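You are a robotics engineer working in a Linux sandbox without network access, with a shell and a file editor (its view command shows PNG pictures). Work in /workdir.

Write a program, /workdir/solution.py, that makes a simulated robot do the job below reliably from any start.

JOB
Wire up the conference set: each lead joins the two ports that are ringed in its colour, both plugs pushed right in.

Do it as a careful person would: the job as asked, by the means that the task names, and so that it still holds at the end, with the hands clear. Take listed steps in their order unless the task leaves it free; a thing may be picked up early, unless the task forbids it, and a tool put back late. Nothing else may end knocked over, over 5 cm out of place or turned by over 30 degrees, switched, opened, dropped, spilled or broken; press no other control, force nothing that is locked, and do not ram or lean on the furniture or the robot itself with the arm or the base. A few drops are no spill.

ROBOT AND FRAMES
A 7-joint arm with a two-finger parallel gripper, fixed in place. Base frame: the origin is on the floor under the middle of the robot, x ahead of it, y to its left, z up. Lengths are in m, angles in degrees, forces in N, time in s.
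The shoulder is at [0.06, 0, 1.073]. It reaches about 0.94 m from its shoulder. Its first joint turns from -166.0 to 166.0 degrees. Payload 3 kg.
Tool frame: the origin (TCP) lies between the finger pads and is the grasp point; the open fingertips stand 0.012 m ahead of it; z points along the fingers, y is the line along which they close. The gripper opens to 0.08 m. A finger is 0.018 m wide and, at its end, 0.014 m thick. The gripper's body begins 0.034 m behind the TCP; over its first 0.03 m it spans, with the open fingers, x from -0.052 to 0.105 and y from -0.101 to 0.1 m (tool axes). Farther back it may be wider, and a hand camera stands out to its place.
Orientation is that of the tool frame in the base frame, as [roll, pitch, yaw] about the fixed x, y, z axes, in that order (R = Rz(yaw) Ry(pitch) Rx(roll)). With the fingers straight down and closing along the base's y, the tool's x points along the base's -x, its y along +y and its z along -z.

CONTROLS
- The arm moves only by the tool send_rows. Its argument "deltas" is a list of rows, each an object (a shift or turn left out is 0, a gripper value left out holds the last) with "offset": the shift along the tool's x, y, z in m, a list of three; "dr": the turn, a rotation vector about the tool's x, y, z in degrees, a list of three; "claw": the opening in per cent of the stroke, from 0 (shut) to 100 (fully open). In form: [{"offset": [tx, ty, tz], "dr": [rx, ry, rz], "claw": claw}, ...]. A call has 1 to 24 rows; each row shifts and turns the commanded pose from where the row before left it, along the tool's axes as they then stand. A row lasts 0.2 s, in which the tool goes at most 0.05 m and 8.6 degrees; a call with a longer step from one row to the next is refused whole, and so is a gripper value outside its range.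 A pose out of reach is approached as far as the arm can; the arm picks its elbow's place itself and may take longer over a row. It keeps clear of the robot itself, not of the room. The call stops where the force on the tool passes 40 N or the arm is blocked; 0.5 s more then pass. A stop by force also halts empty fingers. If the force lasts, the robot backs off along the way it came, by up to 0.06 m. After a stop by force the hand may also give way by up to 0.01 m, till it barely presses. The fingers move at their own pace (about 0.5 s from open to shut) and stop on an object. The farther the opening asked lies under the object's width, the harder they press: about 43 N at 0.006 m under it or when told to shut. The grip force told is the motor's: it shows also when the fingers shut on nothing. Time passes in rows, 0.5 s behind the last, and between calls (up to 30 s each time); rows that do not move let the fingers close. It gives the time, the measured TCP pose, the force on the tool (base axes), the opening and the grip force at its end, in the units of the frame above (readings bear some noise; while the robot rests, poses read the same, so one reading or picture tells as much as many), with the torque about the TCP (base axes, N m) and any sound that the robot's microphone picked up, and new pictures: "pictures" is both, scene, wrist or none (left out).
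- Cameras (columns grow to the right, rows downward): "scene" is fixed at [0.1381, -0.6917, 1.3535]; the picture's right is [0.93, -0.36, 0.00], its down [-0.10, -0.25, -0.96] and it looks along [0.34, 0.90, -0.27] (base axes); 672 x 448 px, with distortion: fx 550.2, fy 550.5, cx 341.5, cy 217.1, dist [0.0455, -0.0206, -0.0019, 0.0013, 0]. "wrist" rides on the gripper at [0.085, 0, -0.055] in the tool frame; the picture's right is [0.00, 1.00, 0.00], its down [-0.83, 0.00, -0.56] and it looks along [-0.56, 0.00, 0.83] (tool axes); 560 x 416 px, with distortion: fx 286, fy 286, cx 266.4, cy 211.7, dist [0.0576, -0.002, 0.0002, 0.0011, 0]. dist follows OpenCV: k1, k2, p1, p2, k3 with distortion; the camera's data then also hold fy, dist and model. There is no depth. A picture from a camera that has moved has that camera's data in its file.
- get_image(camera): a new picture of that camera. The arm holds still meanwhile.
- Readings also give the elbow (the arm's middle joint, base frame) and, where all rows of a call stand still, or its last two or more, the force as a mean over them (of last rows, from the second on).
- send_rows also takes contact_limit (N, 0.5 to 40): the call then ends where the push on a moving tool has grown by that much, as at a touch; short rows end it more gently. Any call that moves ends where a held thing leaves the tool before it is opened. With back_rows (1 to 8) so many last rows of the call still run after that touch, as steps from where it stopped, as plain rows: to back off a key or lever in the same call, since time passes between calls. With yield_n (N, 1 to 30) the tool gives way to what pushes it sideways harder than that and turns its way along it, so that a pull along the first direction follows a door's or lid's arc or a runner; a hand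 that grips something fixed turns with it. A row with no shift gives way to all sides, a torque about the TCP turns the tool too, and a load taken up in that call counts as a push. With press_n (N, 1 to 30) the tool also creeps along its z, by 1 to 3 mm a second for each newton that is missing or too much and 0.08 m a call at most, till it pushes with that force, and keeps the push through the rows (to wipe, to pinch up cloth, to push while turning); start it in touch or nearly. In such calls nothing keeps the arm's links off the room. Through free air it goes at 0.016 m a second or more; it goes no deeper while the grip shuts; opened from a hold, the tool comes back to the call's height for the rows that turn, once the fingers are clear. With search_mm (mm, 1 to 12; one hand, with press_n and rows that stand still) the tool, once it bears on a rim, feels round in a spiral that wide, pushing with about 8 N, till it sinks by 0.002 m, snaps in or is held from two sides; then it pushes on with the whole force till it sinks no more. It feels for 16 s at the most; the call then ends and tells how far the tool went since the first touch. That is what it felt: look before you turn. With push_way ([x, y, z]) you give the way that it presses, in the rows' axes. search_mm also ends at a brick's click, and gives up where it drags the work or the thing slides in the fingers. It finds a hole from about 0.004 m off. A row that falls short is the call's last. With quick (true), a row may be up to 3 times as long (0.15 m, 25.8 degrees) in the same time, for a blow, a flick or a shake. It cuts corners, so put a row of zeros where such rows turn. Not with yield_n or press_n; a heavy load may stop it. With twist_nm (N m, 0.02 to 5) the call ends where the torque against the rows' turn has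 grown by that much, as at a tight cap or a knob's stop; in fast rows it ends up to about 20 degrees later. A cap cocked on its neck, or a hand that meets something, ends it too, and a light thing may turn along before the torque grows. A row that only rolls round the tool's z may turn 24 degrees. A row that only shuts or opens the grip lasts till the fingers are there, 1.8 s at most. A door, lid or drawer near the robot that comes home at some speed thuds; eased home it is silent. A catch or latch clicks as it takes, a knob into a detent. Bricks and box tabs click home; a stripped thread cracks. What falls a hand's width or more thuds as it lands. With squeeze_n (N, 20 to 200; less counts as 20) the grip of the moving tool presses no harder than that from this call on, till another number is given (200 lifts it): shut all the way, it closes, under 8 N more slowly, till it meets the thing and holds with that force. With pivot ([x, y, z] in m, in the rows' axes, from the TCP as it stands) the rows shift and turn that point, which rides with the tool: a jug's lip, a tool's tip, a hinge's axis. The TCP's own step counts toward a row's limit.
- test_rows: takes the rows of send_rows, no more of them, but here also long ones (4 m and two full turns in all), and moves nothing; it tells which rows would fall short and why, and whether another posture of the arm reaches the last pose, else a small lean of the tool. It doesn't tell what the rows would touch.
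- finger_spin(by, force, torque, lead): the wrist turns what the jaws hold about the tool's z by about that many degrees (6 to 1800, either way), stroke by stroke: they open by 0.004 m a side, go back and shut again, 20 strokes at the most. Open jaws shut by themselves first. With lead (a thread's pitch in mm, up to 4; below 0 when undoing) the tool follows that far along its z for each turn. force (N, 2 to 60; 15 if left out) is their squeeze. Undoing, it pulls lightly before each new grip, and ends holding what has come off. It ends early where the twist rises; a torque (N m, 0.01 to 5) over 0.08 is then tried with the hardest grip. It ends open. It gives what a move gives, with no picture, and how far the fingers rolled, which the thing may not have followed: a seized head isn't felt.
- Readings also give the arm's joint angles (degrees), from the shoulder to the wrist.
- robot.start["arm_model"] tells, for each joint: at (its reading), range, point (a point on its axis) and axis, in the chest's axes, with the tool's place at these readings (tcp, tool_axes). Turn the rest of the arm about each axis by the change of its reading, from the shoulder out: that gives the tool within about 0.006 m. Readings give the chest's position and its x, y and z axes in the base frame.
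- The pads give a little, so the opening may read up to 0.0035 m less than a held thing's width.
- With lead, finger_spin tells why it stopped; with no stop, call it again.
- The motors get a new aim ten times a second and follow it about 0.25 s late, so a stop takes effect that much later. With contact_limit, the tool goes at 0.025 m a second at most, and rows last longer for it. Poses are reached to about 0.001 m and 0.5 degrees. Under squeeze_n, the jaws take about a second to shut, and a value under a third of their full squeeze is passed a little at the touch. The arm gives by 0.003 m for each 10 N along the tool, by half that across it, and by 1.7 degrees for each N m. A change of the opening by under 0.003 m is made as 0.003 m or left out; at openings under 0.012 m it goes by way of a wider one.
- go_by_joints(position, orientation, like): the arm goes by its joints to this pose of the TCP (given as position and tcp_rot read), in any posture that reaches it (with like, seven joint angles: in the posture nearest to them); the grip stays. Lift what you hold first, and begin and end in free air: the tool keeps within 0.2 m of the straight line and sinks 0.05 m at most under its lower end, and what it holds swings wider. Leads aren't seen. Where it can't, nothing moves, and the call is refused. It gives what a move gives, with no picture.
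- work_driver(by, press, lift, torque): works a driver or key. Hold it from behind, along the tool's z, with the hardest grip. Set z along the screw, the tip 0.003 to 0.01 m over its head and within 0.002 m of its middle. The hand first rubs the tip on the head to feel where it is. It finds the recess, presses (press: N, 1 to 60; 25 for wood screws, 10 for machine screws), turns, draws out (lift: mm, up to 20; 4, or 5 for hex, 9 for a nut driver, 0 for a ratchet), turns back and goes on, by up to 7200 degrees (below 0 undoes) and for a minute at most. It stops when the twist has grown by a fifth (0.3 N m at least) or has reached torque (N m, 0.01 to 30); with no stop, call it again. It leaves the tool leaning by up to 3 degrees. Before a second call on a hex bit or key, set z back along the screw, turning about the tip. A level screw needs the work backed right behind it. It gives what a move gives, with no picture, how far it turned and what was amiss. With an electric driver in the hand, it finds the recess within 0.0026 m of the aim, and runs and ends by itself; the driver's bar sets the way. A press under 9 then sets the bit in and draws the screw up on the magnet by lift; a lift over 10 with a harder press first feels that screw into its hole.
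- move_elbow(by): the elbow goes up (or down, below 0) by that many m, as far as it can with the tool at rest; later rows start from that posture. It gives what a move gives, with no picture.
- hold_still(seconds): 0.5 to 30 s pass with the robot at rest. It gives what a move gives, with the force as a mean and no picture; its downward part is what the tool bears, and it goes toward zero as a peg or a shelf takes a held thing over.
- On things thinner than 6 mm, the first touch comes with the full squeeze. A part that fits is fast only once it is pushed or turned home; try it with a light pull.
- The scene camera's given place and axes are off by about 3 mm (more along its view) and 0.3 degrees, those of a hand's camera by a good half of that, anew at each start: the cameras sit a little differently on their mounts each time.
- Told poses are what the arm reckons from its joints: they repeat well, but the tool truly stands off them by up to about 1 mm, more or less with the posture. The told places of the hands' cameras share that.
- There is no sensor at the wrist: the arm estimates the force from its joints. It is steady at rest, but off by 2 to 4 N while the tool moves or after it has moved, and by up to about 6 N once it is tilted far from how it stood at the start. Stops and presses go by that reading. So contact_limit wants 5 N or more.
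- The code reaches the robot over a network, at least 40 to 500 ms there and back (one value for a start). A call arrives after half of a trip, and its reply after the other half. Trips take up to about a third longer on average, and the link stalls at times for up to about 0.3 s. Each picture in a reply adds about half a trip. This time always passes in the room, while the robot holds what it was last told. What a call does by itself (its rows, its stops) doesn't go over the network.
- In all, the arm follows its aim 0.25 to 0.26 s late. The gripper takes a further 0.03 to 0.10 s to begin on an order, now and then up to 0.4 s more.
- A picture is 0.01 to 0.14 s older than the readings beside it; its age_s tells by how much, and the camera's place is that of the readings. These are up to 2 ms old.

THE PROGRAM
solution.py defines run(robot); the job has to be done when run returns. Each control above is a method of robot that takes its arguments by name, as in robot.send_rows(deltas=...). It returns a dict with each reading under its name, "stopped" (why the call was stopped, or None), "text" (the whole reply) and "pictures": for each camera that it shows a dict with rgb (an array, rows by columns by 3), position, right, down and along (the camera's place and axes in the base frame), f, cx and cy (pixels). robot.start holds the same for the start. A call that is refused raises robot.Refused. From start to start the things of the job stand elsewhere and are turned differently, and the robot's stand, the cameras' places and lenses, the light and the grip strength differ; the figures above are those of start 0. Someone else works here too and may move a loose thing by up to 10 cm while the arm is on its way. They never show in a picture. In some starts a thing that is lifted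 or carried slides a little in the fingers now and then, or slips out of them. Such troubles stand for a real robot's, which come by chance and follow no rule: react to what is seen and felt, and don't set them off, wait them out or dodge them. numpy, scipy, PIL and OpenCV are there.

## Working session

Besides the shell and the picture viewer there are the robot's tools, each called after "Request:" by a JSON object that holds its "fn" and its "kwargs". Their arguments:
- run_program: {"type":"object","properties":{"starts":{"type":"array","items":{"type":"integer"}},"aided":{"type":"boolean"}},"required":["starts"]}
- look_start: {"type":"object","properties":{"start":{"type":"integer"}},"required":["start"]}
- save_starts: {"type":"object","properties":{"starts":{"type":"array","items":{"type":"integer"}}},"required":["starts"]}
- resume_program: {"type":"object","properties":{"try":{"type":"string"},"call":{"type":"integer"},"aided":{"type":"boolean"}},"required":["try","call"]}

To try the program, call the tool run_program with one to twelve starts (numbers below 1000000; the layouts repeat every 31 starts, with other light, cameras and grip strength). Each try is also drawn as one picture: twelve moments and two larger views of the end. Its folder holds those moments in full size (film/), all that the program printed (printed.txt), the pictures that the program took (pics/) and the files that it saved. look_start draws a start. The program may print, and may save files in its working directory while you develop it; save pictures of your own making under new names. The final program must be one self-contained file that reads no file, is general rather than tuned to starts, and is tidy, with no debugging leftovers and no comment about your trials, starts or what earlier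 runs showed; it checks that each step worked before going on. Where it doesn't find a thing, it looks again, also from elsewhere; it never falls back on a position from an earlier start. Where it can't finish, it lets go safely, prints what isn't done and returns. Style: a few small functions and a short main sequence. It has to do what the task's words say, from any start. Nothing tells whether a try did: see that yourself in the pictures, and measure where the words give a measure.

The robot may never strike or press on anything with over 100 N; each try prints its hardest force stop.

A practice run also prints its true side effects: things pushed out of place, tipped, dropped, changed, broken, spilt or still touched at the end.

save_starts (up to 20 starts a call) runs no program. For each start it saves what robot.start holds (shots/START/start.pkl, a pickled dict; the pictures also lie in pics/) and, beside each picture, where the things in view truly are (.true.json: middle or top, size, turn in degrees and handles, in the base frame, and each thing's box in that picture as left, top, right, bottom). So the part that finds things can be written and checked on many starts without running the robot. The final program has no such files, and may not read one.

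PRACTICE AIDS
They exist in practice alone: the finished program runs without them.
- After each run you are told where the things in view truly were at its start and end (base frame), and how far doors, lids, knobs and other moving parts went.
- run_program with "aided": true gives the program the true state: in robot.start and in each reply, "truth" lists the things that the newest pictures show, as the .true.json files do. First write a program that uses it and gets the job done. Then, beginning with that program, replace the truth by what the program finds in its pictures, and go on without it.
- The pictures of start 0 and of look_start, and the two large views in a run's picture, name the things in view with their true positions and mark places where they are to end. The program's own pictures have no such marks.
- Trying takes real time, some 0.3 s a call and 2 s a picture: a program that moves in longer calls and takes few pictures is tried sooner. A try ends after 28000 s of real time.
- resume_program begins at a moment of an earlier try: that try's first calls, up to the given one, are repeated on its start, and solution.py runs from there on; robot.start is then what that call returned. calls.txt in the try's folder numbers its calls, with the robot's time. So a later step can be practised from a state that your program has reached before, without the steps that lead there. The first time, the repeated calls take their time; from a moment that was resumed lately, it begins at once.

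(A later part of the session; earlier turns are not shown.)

View /workdir/viz/a.png

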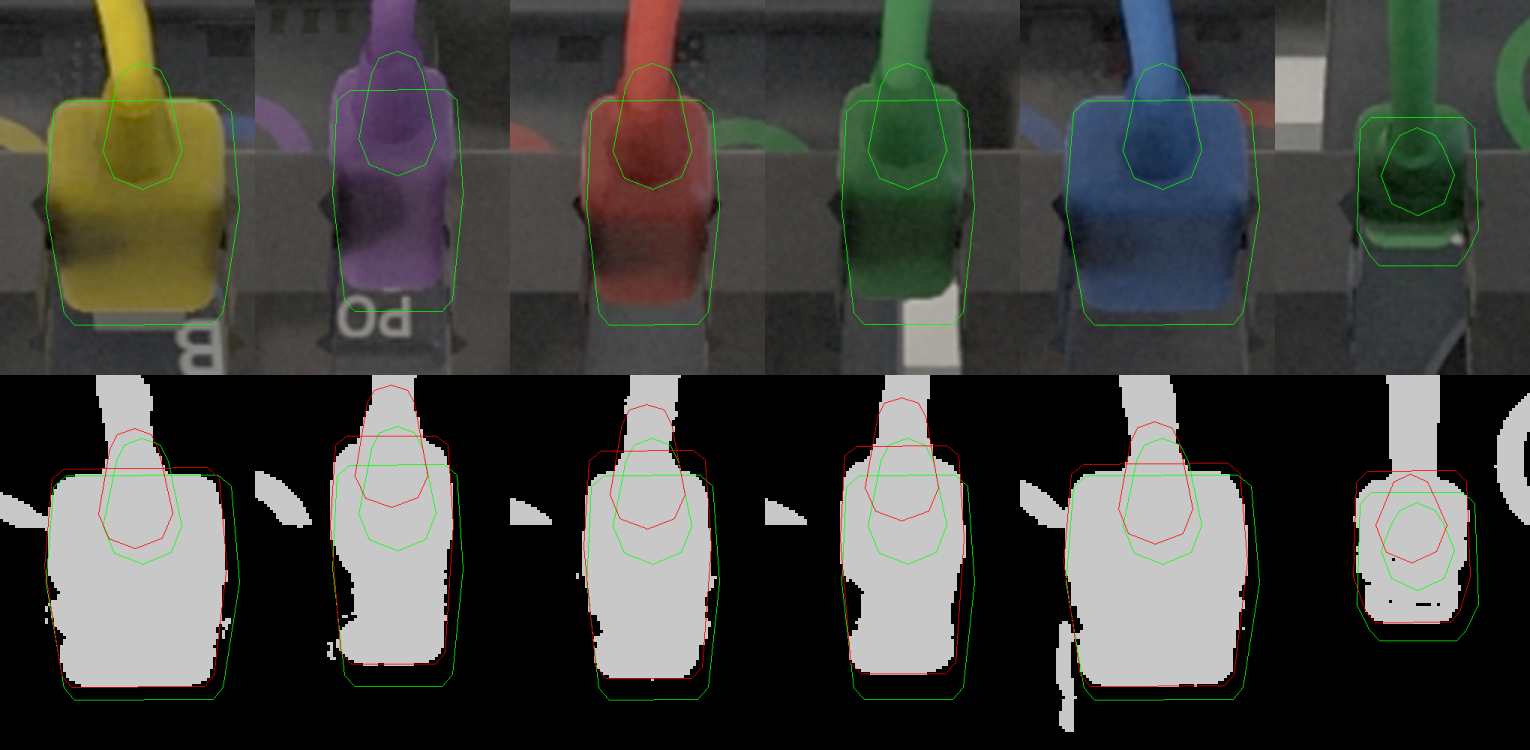

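```bash
cd /workdir; ls; ls dev dev/p runs; cat dev/mk.sh; wc -l dev/p/*; cat dev/p/a_core.py
```

```text
dev
pics
runs
shots
solution.py
start0
viz
dev:
base.py
cal0.npy
cam.py
e1.py
e2.py
e3.py
e4.py
e5.py
e6.py
frames.pkl
kin.py
lay.py
mk.sh
mont.py
mont2.py
p
r1.py
r2.py
stats.py
stats2.py
t1.py
t2.py
t3.py
t4.py
t5.py
t6.py
t7.py
tile.py
tri.py
v1.py
v2.py

dev/p:
a_core.py
b_ports.py
c_leads.py
d_act.py
t_survey.py
z_dbg.py

runs:
003_start0
004_start0
005_start0
006_start0
007_start0
008_start0
009_start10
009_start24
009_start4
010_start0
cd /workdir/dev/p; cat a_core.py b_ports.py c_leads.py d_act.py z_dbg.py > /workdir/solution.py; cd /tmp; python3 -c "import sys;sys.path.insert(0,'/workdir');import solution"; date
  254 dev/p/a_core.py
  174 dev/p/b_ports.py
  167 dev/p/c_leads.py
  355 dev/p/d_act.py
   19 dev/p/t_survey.py
   91 dev/p/z_dbg.py
 1060 total
"""Wires up the conference set: each lead joins the two ports ringed in its colour.

All work is done in the row's frame: x runs to the right along the devices, y points at them
(their faces are the plane y = 0) and z is the height over the cupboard's top.
Angles are (tilt, roll, yaw) in degrees; at zero the fingers point down and the hand faces the row.
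"""
import itertools
from dataclasses import dataclass

import cv2
import numpy as np
from scipy import ndimage
from scipy.optimize import least_squares
from scipy.spatial.transform import Rotation


@dataclass(frozen=True)
class Kind:
    """What the plugs of one lead are like."""
    hue: float
    hue_span: float
    width: float
    tip: float
    round_tip: bool


KINDS = {
    'red': Kind(2, 16, 0.013, 0.014, True),
    'yellow': Kind(50, 11, 0.019, 0.013, False),
    'green': Kind(130, 30, 0.013, 0.014, True),
    'blue': Kind(221, 16, 0.019, 0.009, False),
    'purple': Kind(272, 24, 0.013, 0.010, True),
}
LABELS = {colour: number for number, colour in enumerate(KINDS, 1)}
PLUG_LENGTH, PLUG_HEIGHT, BOOT_LENGTH, CABLE_RADIUS = 0.030, 0.013, 0.010, 0.0018
RING_RADII, PORT_HEIGHT = (0.0166, 0.0116), 0.048
TALL_DEVICES = {'green': (27, 0.025), 'blue': (22, 0.024)}

RIGHT, AHEAD, UP = np.eye(3)
FACING = np.array([[0., -1., 0.], [-1., 0., 0.], [0., 0., -1.]])
STROKE, FINGER_WIDTH, FINGER_THICKNESS = 0.08, 0.018, 0.014
FINGER_HEEL = np.array([0.009, 0., 0.012])
CAMERA_PLACE = np.array([0.085, 0., -0.055])
FREE_ROWS = 300
HAND_BOXES = np.array([
    [[-0.022, -0.101, -0.064], [0.022, 0.101, -0.034]],
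    [[-0.032, -0.101, -0.100], [0.032, 0.101, -0.055]],
    [[-0.052, -0.015, -0.084], [0.000, 0.015, -0.044]],
    [[0.066, -0.022, -0.090], [0.093, 0.022, -0.050]],
    [[0.066, -0.022, -0.090], [0.105, 0.022, -0.065]],
])
HAND_CORNERS = np.array([corner for box in HAND_BOXES for corner in itertools.product(*box.T)])
WRIST_BACK, WRIST_ASIDE, EASY_STRETCH = 0.207, 0.088, 0.703


def turned(angles):
    return Rotation.from_euler('xyz', angles, degrees=True).as_matrix()


def attitude(angles):
    return turned(angles) @ FACING


def angles_of(axes):
    return Rotation.from_matrix(axes).as_euler('xyz', degrees=True)


def norm(vectors):
    return np.linalg.norm(vectors, axis=-1)


# ---------------------------------------------------------------- pictures

def colour_labels(rgb):
    """Gives each pixel the label of the lead colour that it shows, or 0."""
    sample = rgb[::4, ::4].reshape(-1, 3).astype(np.float32) + 1
    top = sample.max(1)
    grey = (top < 245) & (sample.min(1) > 0.65 * top)
    white = np.ones(3)
    if grey.any():
        sample = sample[grey & (top >= np.percentile(top[grey], 70))]
        white = np.median(sample / sample.mean(1, keepdims=True), 0)
    image = cv2.GaussianBlur((rgb / white).astype(np.float32), (0, 0), 0.6)
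    hue, saturation, value = cv2.split(cv2.cvtColor(image, cv2.COLOR_RGB2HSV))
    chroma = saturation * value
    purity = chroma / (value + 10)
    labels = np.zeros(hue.shape, np.uint8)
    around = np.ones((5, 5), np.uint8)
    for colour, kind in KINDS.items():
        own = (np.abs((hue - kind.hue + 180) % 360 - 180) < kind.hue_span) & (chroma > 5)
        purest, strongest = cv2.dilate(purity * own, around), cv2.dilate(chroma * own, around)
        floor = 0.3 if kind.hue < 90 else 0.22
        labels[own & (purest > floor) & ((chroma > 0.5 * strongest) | (purity > 0.85 * purest))] = LABELS[colour]
    return labels


class View:
    """One picture with its colour labels and its camera's place."""

    def __init__(self, picture):
        self.picture = picture
        self.labels = colour_labels(picture['rgb'])
        self.lens = np.array([[picture['f'], 0, picture['cx']],
                              [0, picture.get('fy', picture['f']), picture['cy']], [0, 0, 1]])
        self.distortion = np.array(picture.get('dist', np.zeros(5)), float)
        self.told_origin = self.origin = np.array(picture['position'], float)
        self.told_axes = self.axes = np.array([picture[key] for key in ('right', 'down', 'along')], float)

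    def place(self, origin, axes, mount):
        """Expresses the camera in the given frame, with its mount's shift and turn put right."""
        self.origin = (self.told_origin + mount[:3] @ self.told_axes - origin) @ axes
        self.axes = Rotation.from_rotvec(mount[3:]).as_matrix().T @ self.told_axes @ axes
        return self

    def depth(self, points):
        return (points - self.origin) @ self.axes[2]

    def project(self, points):
        seen = (points - self.origin) @ self.axes.T
        x, y = (np.clip(seen[..., i] / np.maximum(seen[..., 2], 1e-3), -2, 2) for i in (0, 1))
        k1, k2, p1, p2, k3 = self.distortion
        r2 = x * x + y * y
        scale = 1 + r2 * (k1 + r2 * (k2 + r2 * k3))
        bent = np.stack([x * scale + 2 * p1 * x * y + p2 * (r2 + 2 * x * x),
                         y * scale + 2 * p2 * x * y + p1 * (r2 + 2 * y * y)], -1)
        return bent * self.lens.diagonal()[:2] + self.lens[:2, 2]

    def rays(self, pixels):
        """Unit rays through the pixels, in the camera's axes."""
        flat = cv2.undistortPoints(np.reshape(pixels, (-1, 1, 2)).astype(float), self.lens, self.distortion)[:, 0]
        rays = np.c_[flat, np.ones(len(flat))]
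        return rays / norm(rays)[:, None]

    def on_plane(self, rays, axis, level):
        ways = rays @ self.axes
        return self.origin + ways * ((level - self.origin[axis]) / ways[:, axis])[:, None]

    def thickness(self):
        """For each pixel, the angle to the nearest edge of its patch of colour."""
        total = np.zeros(self.labels.shape, np.float32)
        for label in LABELS.values():
            total += cv2.distanceTransform((self.labels == label).astype(np.uint8), cv2.DIST_L2, cv2.DIST_MASK_PRECISE)
        return cv2.GaussianBlur(total, (0, 0), 0.7) / np.float32(self.lens[0, 0])


# ---------------------------------------------------------------- the arm

class Hand:
    """The arm, its gripper and its camera, worked in the row's frame."""

    def __init__(self, robot):
        self.robot = robot
        self.reply = robot.start
        self.origin, self.axes = np.zeros(3), turned([0, 0, -90])
        self.mount = np.zeros(6)
        self.sounds = ''

    @property
    def position(self):
        return (np.array(self.reply['position']) - self.origin) @ self.axes

    @property
    def rotation(self):
        return self.axes.T @ turned(self.reply['tcp_rot'])

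    @property
    def angles(self):
        return angles_of(self.rotation @ FACING)

    @property
    def shoulder(self):
        start = self.robot.start
        return (np.add(start['chest position'], start['arm_model']['point'][1]) - self.origin) @ self.axes

    def reaches(self, position, angles):
        """Whether the arm gets to the pose without being fully stretched."""
        along = attitude(angles)[:, 2]
        span = position - WRIST_BACK * along - self.shoulder
        return np.hypot(norm(np.cross(span, along)) - WRIST_ASIDE, span @ along) < EASY_STRETCH

    def rows(self, path, step):
        rows, position, rotation = [], self.position, self.rotation
        for goal, angles in path:
            turn = Rotation.from_matrix(rotation.T @ attitude(angles)).as_rotvec(degrees=True)
            count = int(np.ceil(max(norm(goal - position) / step, norm(turn) / 8, 0.5)))
            for i in range(count):
                axes = rotation @ Rotation.from_rotvec(turn * i / count, degrees=True).as_matrix()
                rows.append({'offset': ((goal - position) @ axes / count).tolist(), 'dr': (turn / count).tolist()})
            position, rotation = goal, attitude(angles)
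        return rows

    def send(self, rows, **options):
        """Runs the rows and tells whether all of them ran."""
        for first in range(0, len(rows), 24):
            self.reply = self.robot.send_rows(deltas=rows[first:first + 24], **options)
            self.sounds += str(self.reply.get('heard') or '')
            if self.reply['stopped']:
                return False
        return True

    def follow(self, path, step=0.04, opening=None, **options):
        rows = self.rows(path, step)
        if opening is not None:
            rows[0]['claw'] = 100 * opening / STROKE
        return self.send(rows, **options)

    def shift(self, by, step=0.02, **options):
        return self.follow([(self.position + by, self.angles)], step, **options)

    def grip(self, opening):
        self.send([{'claw': 100 * opening / STROKE}])

    def settle(self, position, angles):
        """Takes out what a move has left of its error."""
        for _ in range(3):
            if norm(self.position - position) < 0.0004 and np.abs(self.angles - angles).max() < 0.3:
                break
            self.follow([(position, angles)], 0.01)

    def route(self, position, angles, height):
        """A path that rises to the height, keeps the whole hand off the row and ends at the pose."""
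        first, last = np.r_[self.position, self.angles], np.r_[position, angles]
        first[2], last[2] = max(first[2], height), max(last[2], height)
        count = int(max(1, np.ceil(np.abs(last - first)[3:].max() / 16)))
        path = []
        for pose in np.linspace(first, last, count + 1):
            if pose[2] < 0.22:
                pose[1] = min(pose[1], -0.015 - (HAND_CORNERS @ attitude(pose[3:])[1]).max())
            path.append((pose[:3], pose[3:]))
        return path + [(np.asarray(position), angles)]

    def travel(self, position, angles, height=0.11, step=0.045, opening=None):
        return self.follow(self.route(position, angles, height), step, opening)

    def look(self):
        picture = self.robot.get_image(camera='wrist')['pictures']['wrist']
        return View(picture).place(self.origin, self.axes, self.mount)

    def look_from(self, camera, tilt, yaw=0, opening=None):
        """Looks from a camera place; where that is too far, from nearer by and leaning towards it."""
        inward = np.sign(self.shoulder[0] - camera[0])
        for aside in np.arange(0, 0.2, 0.01):
            angles = [tilt, inward * np.degrees(np.arctan2(aside, 0.2)), yaw]
            position = camera + inward * aside * RIGHT - attitude(angles) @ CAMERA_PLACE
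            if self.reaches(position, angles):
                break
        self.travel(position, angles, opening=opening)
        return self.look()

    def glance(self, x):
        """A slanting look at the leads and the faces around x."""
        return self.look_from(np.array([x, -0.28, 0.17]), 16)
```

```bash
cd /workdir; cat dev/p/b_ports.py
```

```text
# ---------------------------------------------------------------- the ports

@dataclass
class Sighting:
    """A ring in one picture: the rays through its two rims and a rough place from its size."""
    colour: str
    view: View
    rims: list
    centre: np.ndarray
    distance: float


@dataclass(eq=False)
class Port:
    colour: str
    centre: np.ndarray
    on_hub: bool = False
    angles: tuple = (10, 0, 0)
    hold: float = 0.018
    filled: bool = False

    def __str__(self):
        return f"the {self.colour} port of {'the hub' if self.on_hub else 'its device'}"


def sight_rings(view):
    found = []
    for colour, label in LABELS.items():
        contours, tree = cv2.findContours((view.labels == label).astype(np.uint8), cv2.RETR_CCOMP, cv2.CHAIN_APPROX_NONE)
        for index, inner in enumerate(contours):
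            if tree[0, index, 3] < 0 or len(inner) < 16:
                continue
            outer = contours[tree[0, index, 3]]
            (middle, size, _), area = cv2.fitEllipse(outer), cv2.contourArea(outer)
            if (1.3 * cv2.contourArea(inner) < area < 4 * cv2.contourArea(inner)
                    and abs(np.pi / 4 * size[0] * size[1] / area - 1) < 0.04
                    and norm(np.subtract(middle, cv2.fitEllipse(inner)[0])) < 0.08 * size[1]):
                rims = [view.rays(rim[np.linspace(0, len(rim) - 1, 32).astype(int)]) for rim in (outer, inner)]
                distance = sum(RING_RADII) / sum(norm(rim[:, None] - rim).max() / 2 for rim in rims)
                centre = view.told_origin + distance * view.rays(middle)[0] @ view.told_axes
                found.append(Sighting(colour, view, rims, centre, distance))
    return found


def rough_row(hand, sightings):
    """Lays the row's frame along the line that most rings lie on; tells whether there is one."""
    centres = np.array([s.centre for s in sightings]).reshape(-1, 3)
    ranges = np.array([s.distance for s in sightings])
    best = np.zeros(len(centres), bool)
    for a, b in itertools.combinations(centres, 2):
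        if norm(b - a) > 0.12 and abs(b[2] - a[2]) < 0.04:
            on_line = norm(np.cross(centres - a, (b - a) / norm(b - a))) < 0.01 + 0.06 * ranges
            best = on_line if on_line.sum() > best.sum() else best
    if best.sum() < 3:
        return False
    middle = np.average(centres[best], 0, ranges[best] ** -2)
    normal = np.linalg.svd((centres[best] - middle)[:, :2] / ranges[best, None])[2][1]
    normal *= np.sign(normal @ middle[:2])
    hand.origin = middle - PORT_HEIGHT * UP
    hand.axes = turned([0, 0, np.degrees(np.arctan2(-normal[0], normal[1]))])
    return True


def find_row(hand):
    """Finds the row in the first pictures, or else by looking round from further back."""
    sightings = [s for picture in hand.robot.start['pictures'].values() for s in sight_rings(View(picture))]
    back = hand.position - 0.1 * hand.position * [1, 1, 0] / norm(hand.position[:2])
    for yaw in (0, 40, 80, -40, -80):
        if rough_row(hand, sightings):
            return True
        hand.follow([(back, [10, 0, yaw])])
        sightings += sight_rings(hand.look())
    return rough_row(hand, sightings)


def group_rings(hand, sightings):
    """Sorts the sightings by ring, and keeps the two rings of each colour that were seen most."""
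    groups = []
    for colour in KINDS:
        own = []
        for s in sorted((s for s in sightings if s.colour == colour), key=lambda s: s.distance):
            if norm(((s.centre - hand.origin) @ hand.axes - PORT_HEIGHT * UP)[1:]) < 0.03 + 0.1 * s.distance:
                same = [group for group in own if norm(group[0].centre - s.centre) < 0.07]
                same[0].append(s) if same else own.append([s])
        groups += sorted(own, key=len)[-2:]
    return groups


def adjust_row(hand, groups):
    """Fits the row's frame, the rings and the camera's mount to all rims seen; gives the ports."""
    entries = [(number, s) for number, group in enumerate(groups) for s in group]
    ring = np.array([number for number, _ in entries])
    origins = (np.array([s.view.told_origin for _, s in entries]) - hand.origin) @ hand.axes
    axes = np.array([s.view.told_axes for _, s in entries]) @ hand.axes
    rims = np.array([s.rims for _, s in entries])

    def misfit(x):
        mount, (yaw, offset, blur), centres = x[:6], x[6:9], x[9:].reshape(-1, 3)
        frame = turned([0, 0, yaw])
        eyes = ((origins + mount[:3] @ axes) @ frame - offset * AHEAD - centres[ring])[:, None, None]
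        ways = rims @ (Rotation.from_rotvec(mount[3:]).as_matrix().T @ axes @ frame)[:, None]
        reach = -eyes[..., 1] / ways[..., 1]
        radii = norm(eyes + ways * reach[..., None])
        rim_error = (radii - np.array(RING_RADII)[:, None]) / reach - np.array([[blur], [-blur]])
        return np.r_[rim_error.ravel() / 0.008, mount[:3] / 0.002, mount[3:] / 0.003, centres[:, 1] / 0.0005]

    guess = (np.array([group[0].centre for group in groups]) - hand.origin) @ hand.axes * [1, 0, 1]
    x = least_squares(misfit, np.r_[hand.mount, 0, 0, 0, guess.ravel()], loss='soft_l1', x_scale='jac').x
    centres = x[9:].reshape(-1, 3)
    lift = (np.median(centres[:, 2]) - PORT_HEIGHT) * UP
    hand.mount, hand.axes = x[:6], hand.axes @ turned([0, 0, x[6]])
    hand.origin = hand.origin + hand.axes @ (x[7] * AHEAD + lift)
    return [Port(group[0].colour, centre - lift) for group, centre in zip(groups, centres)]


def sweep_rings(hand):
    """Looks along the row both ways, and again from nearer by, till all rings are seen."""
    sightings = []
    for back, height, stride in ((0.28, 0.17, 0.2), (0.22, 0.14, 0.1)):
        for way in (1, -1):
            for x in way * np.arange(stride / 2, 1, stride):
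                sightings += sight_rings(hand.look_from(np.array([x, -back, height]), 20))
                groups = group_rings(hand, sightings)
                if len(groups) == 2 * len(KINDS):
                    return sightings
                ends = [way * (group[0].centre - hand.origin) @ hand.axes[:, 0] for group in groups]
                if way * x > max(ends, default=0.3):
                    break
    return sightings


def choose_approach(hand, port, ports):
    """Leans the hand back as far as the device's height and the arm's reach ask for."""
    beside = [other for other in ports if other is not port and norm(other.centre - port.centre) < 0.07]
    port.on_hub = bool(beside)
    least, port.hold = (10, 0.018) if port.on_hub else TALL_DEVICES.get(port.colour, (10, 0.018))
    inward = np.sign(hand.shoulder[0] - port.centre[0])
    options = [(tilt, 0, 0) for tilt in (10, 16, 22, 27) if tilt >= least]
    if KINDS[port.colour].round_tip:
        options += [(27, inward * roll, 0) for roll in (8, 16, 22, 28)]
    seated = port.centre + [0, -0.015, 0.01]
    port.angles = next((angles for angles in options if hand.reaches(seated, angles)), options[-1])


def measure_ports(hand):
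    """Finds all ports, then measures each from close by with the hand as it will plug it."""
    sightings = sweep_rings(hand)
    if len(group_rings(hand, sightings)) < 3:
        return []
    ports = adjust_row(hand, group_rings(hand, sightings))
    close_views = {}
    for port in sorted(ports, key=lambda port: port.centre[0]):
        choose_approach(hand, port, ports)
        hand.travel(port.centre + turned([0, port.angles[1], 0]) @ [0, -0.05, 0.027], port.angles, 0.07, opening=STROKE)
        close_views[port] = hand.look()
        sightings += sight_rings(close_views[port])
    hub = np.median([port.centre[0] for port in ports])
    for yaw in (-45, 45):
        sightings += sight_rings(hand.look_from(hub * RIGHT + turned([0, 0, yaw]) @ [0, -0.27, 0.17], 12, yaw))
    groups = group_rings(hand, sightings)
    measured = adjust_row(hand, groups)
    for port, group in zip(measured, groups):
        choose_approach(hand, port, measured)
        close = [s for s in group for old, view in close_views.items()
                 if s.view is view and old.colour == port.colour and abs(old.centre[0] - port.centre[0]) < 0.03]
        if close:
            view = close[0].view.place(hand.origin, hand.axes, hand.mount)
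            rims = [view.on_plane(rim, 1, port.centre[1])[:, ::2] for rim in close[0].rims]
            port.centre[::2] = least_squares(
                lambda centre: np.concatenate([norm(rim - centre) - radius for rim, radius in zip(rims, RING_RADII)]),
                port.centre[::2]).x
    return measured
```

```bash
cd /workdir; cat dev/p/c_leads.py
```

```text
# ---------------------------------------------------------------- the leads

@dataclass
class Plug:
    """A plug's body: its middle, and its axes (across, towards the tip, up) as columns."""
    colour: str
    centre: np.ndarray
    axes: np.ndarray
    match: float = 0.0
    misfit: float = np.inf

    @property
    def kind(self):
        return KINDS[self.colour]

    @property
    def front(self):
        return self.centre + PLUG_LENGTH / 2 * self.axes[:, 1]

    def own(self, points):
        return (points - self.centre) @ self.axes

    def moved(self, by):
        return Plug(self.colour, self.centre + by, self.axes)

    def rested(self):
        """The plug laid flat on the top, unless it clearly lies on something."""
        if self.centre[2] > PLUG_HEIGHT / 2 + 0.0013:
            return self
        return Plug(self.colour, np.r_[self.centre[:2], PLUG_HEIGHT / 2], turned([0, 0, angles_of(self.axes)[2]]))

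    def balls(self):
        """The plug filled with balls: rows of x, y, z, radius."""
        side, end = self.kind.width / 2 - 0.0025, PLUG_LENGTH / 2
        body = [(x, y, z, 0.0025) for x in (-side, 0, side) for y in np.linspace(0.0025 - end, end - 0.0025, 6)
                for z in (-0.004, 0.004)]
        boot = [(0, -end - 0.003, 0, 0.0036), (0, -end - 0.008, 0, 0.003)]
        tip = [(x, end + y * (self.kind.tip - 0.002), 0, 0.0025) for x in (0.004 - side, side - 0.004) for y in (0.5, 1)]
        balls = np.array(body + boot + tip)
        return np.c_[self.centre + balls[:, :3] @ self.axes.T, balls[:, 3]]

    def shapes(self):
        """Corner points of the body, the boot and the tip, each a convex shape."""
        half = np.array([self.kind.width, PLUG_LENGTH, PLUG_HEIGHT]) / 2
        signs = np.array(list(itertools.product((-1, 1), repeat=3)))
        body = np.concatenate([signs * (half - 0.0013 * (1 - axis)) for axis in np.eye(3)])
        around = np.array([[np.cos(a), 0, np.sin(a)] for a in np.arange(8) * np.pi / 4])
        boot = np.r_[0.004 * around - half[1] * AHEAD, 0.0024 * around - (half[1] + BOOT_LENGTH + 0.002) * AHEAD]
        tip = signs * [half[0] - 0.003, self.kind.tip / 2, 0.004] + (half[1] + self.kind.tip / 2) * AHEAD
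        return [self.centre + shape @ self.axes.T for shape in (body, boot, tip)]


def inside(view, corners, pixels):
    """How many pixels deep each pixel lies in the outline of a convex shape."""
    points = view.project(corners)
    outline = points[cv2.convexHull(points.astype(np.float32), returnPoints=False)[:, 0]]
    edges = np.roll(outline, -1, 0) - outline
    normals = edges[:, ::-1] * [-1, 1] / (norm(edges)[:, None] + 1e-9)
    return (normals @ pixels.T - (normals * outline).sum(1)[:, None]).min(0)


def fit_plug(views, guess, slack):
    """Moves a plug till its outline fits its colour in the views.

    slack is how unsure the guess is: across, along and up in m, then pitch and yaw in degrees.
    """
    patches = []
    for view in views:
        spots = view.project(np.concatenate(guess.shapes()[:2]))
        low = np.maximum(spots.min(0).astype(int) - 12, 0)
        high = np.minimum(spots.max(0).astype(int) + 13, view.labels.shape[::-1])
        if (high - low > 24).all():
            rows, columns = np.mgrid[low[1]:high[1], low[0]:high[0]].reshape(2, -1)
            labels = view.labels[rows, columns]
            told = (labels == 0) | (labels == LABELS[guess.colour])
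            patches.append((view, np.c_[columns, rows][told].astype(float), labels[told] > 0))
    if not patches:
        return Plug(guess.colour, guess.centre, guess.axes)

    def moved(x):
        x = x * slack
        return Plug(guess.colour, guess.centre + guess.axes @ x[:3], guess.axes @ turned([x[3], 0, x[4]]))

    def covers(x, softness):
        shapes = moved(x).shapes()[:2]
        return [0.5 + 0.5 * np.tanh(np.maximum(*(inside(view, shape, pixels) for shape in shapes)) / softness)
                for view, pixels, _ in patches]

    def misfit(x, softness):
        return np.concatenate([0.7 * (cover - own) for cover, (_, _, own) in zip(covers(x, softness), patches)] + [x])

    x = np.zeros(5)
    for softness in (4.0, 1.3):
        x = least_squares(misfit, x, args=(softness,), method='lm', ftol=1e-4, xtol=1e-3, max_nfev=120).x
    plug = moved(x)
    plug.match = min(cover @ own / (cover.sum() + 1) for cover, (_, _, own) in zip(covers(x, 0.5), patches))
    plug.misfit = (misfit(x, 1.3) ** 2).sum()
    return plug


def lead_balls(views, x):
    """Balls around x that fit inside one colour in all views: rows of x, y, z, radius, label."""
    xs, ys = x + np.arange(-0.13, 0.13, 0.0015), np.arange(-0.215, 0.03, 0.0015)
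    zs = np.r_[np.arange(0.0005, 0.016, 0.001), np.arange(0.017, 0.058, 0.002)]
    grid = np.stack(np.meshgrid(xs, ys, zs, indexing='ij'), -1).reshape(-1, len(zs), 3).astype(np.float32)
    labels = np.zeros(grid.shape[:2], np.uint8)
    radii, witnesses = np.full(grid.shape[:2], np.inf), np.zeros(grid.shape[:2], int)
    for view in views:
        pixels = view.project(grid).astype(np.float32)
        seen = ((pixels > 0) & (pixels < [view.labels.shape[1] - 1, FREE_ROWS])).all(-1)
        label = cv2.remap(view.labels, pixels, None, cv2.INTER_NEAREST)
        radius = cv2.remap(view.thickness(), pixels, None, cv2.INTER_LINEAR) * view.depth(grid)
        labels = np.where(seen & (witnesses == 0), label, labels)
        radii = np.where(seen, np.minimum(radii, radius * (label == labels)), radii)
        witnesses += seen
    on_face = (grid[..., 1] > -0.015) & (grid[..., 2] > 0.02)
    radii[(witnesses < 2) | on_face] = 0
    balls = []
    for label in LABELS.values():
        own = radii * (labels == label)
        level = (own - 0.01 * zs * (own > 0)).argmax(1)
        size = own[np.arange(len(own)), level]
        largest = ndimage.maximum_filter(size.reshape(len(xs), -1), 5).ravel()
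        column = np.flatnonzero((size > 0.001) & (size > 0.85 * largest))
        balls.append(np.c_[grid[column, level[column]], size[column], np.full(len(column), label)])
    return np.concatenate(balls)


def find_plugs(views, balls, colour):
    """Fits a plug, whichever way round it fits better, to each thick place of that colour."""
    own = balls[balls[:, 4] == LABELS[colour]]
    thick = own[(own[:, 3] > 0.0036) & (own[:, 2] < 0.026) & (own[:, 1] < 0.025)]
    found = []
    while len(thick) > 3:
        blob = norm(thick[:, :3] - thick[thick[:, 3].argmax(), :3]) < 0.028
        centre = np.average(thick[blob, :3], 0, thick[blob, 3] ** 4)
        thick = thick[~blob]
        near = own[norm(own[:, :3] - centre) < 0.035]
        way = np.linalg.svd((near[:, :2] - centre[:2]) * (near[:, 2:3] < 0.02), full_matrices=False)[2][0]
        yaw = np.degrees(np.arctan2(-way[0], way[1]))
        centre[2] = np.clip(centre[2], PLUG_HEIGHT / 2, 0.012)
        fits = [fit_plug(views, Plug(colour, centre, turned([0, 0, yaw + flip])), [0.006, 0.008, 0.002, 3, 20])
                for flip in (0, 180)]
        best = min(fits, key=lambda plug: plug.misfit)
        if best.match > 0.75 and all(norm(best.centre - other.centre) > 0.012 for other in found):
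            found.append(best.rested())
    return found


class Patch:
    """A stretch of the top, seen from three sides: its loose plugs, and its cables as balls."""

    def __init__(self, hand, x, glance):
        self.views = [glance] + [hand.look_from(np.array([x + aside, -0.16, 0.19]), -8) for aside in (-0.06, 0.06)]
        balls = lead_balls(self.views, x)
        self.plugs = [plug for colour in KINDS for plug in find_plugs(self.views, balls, colour)]
        for plug in self.plugs:
            hidden = balls[:, 4] == LABELS[plug.colour]
            for view in self.views:
                spots = view.project(balls[:, :3])
                hidden &= np.maximum(*(inside(view, shape, spots) for shape in plug.shapes()[:2])) > -2
            balls = balls[~hidden]
        balls[balls[:, 3] < 0.0032, 3] = CABLE_RADIUS
        balls[balls[:, 2] < 0.0042, 2] = CABLE_RADIUS
        self.cables = balls
```

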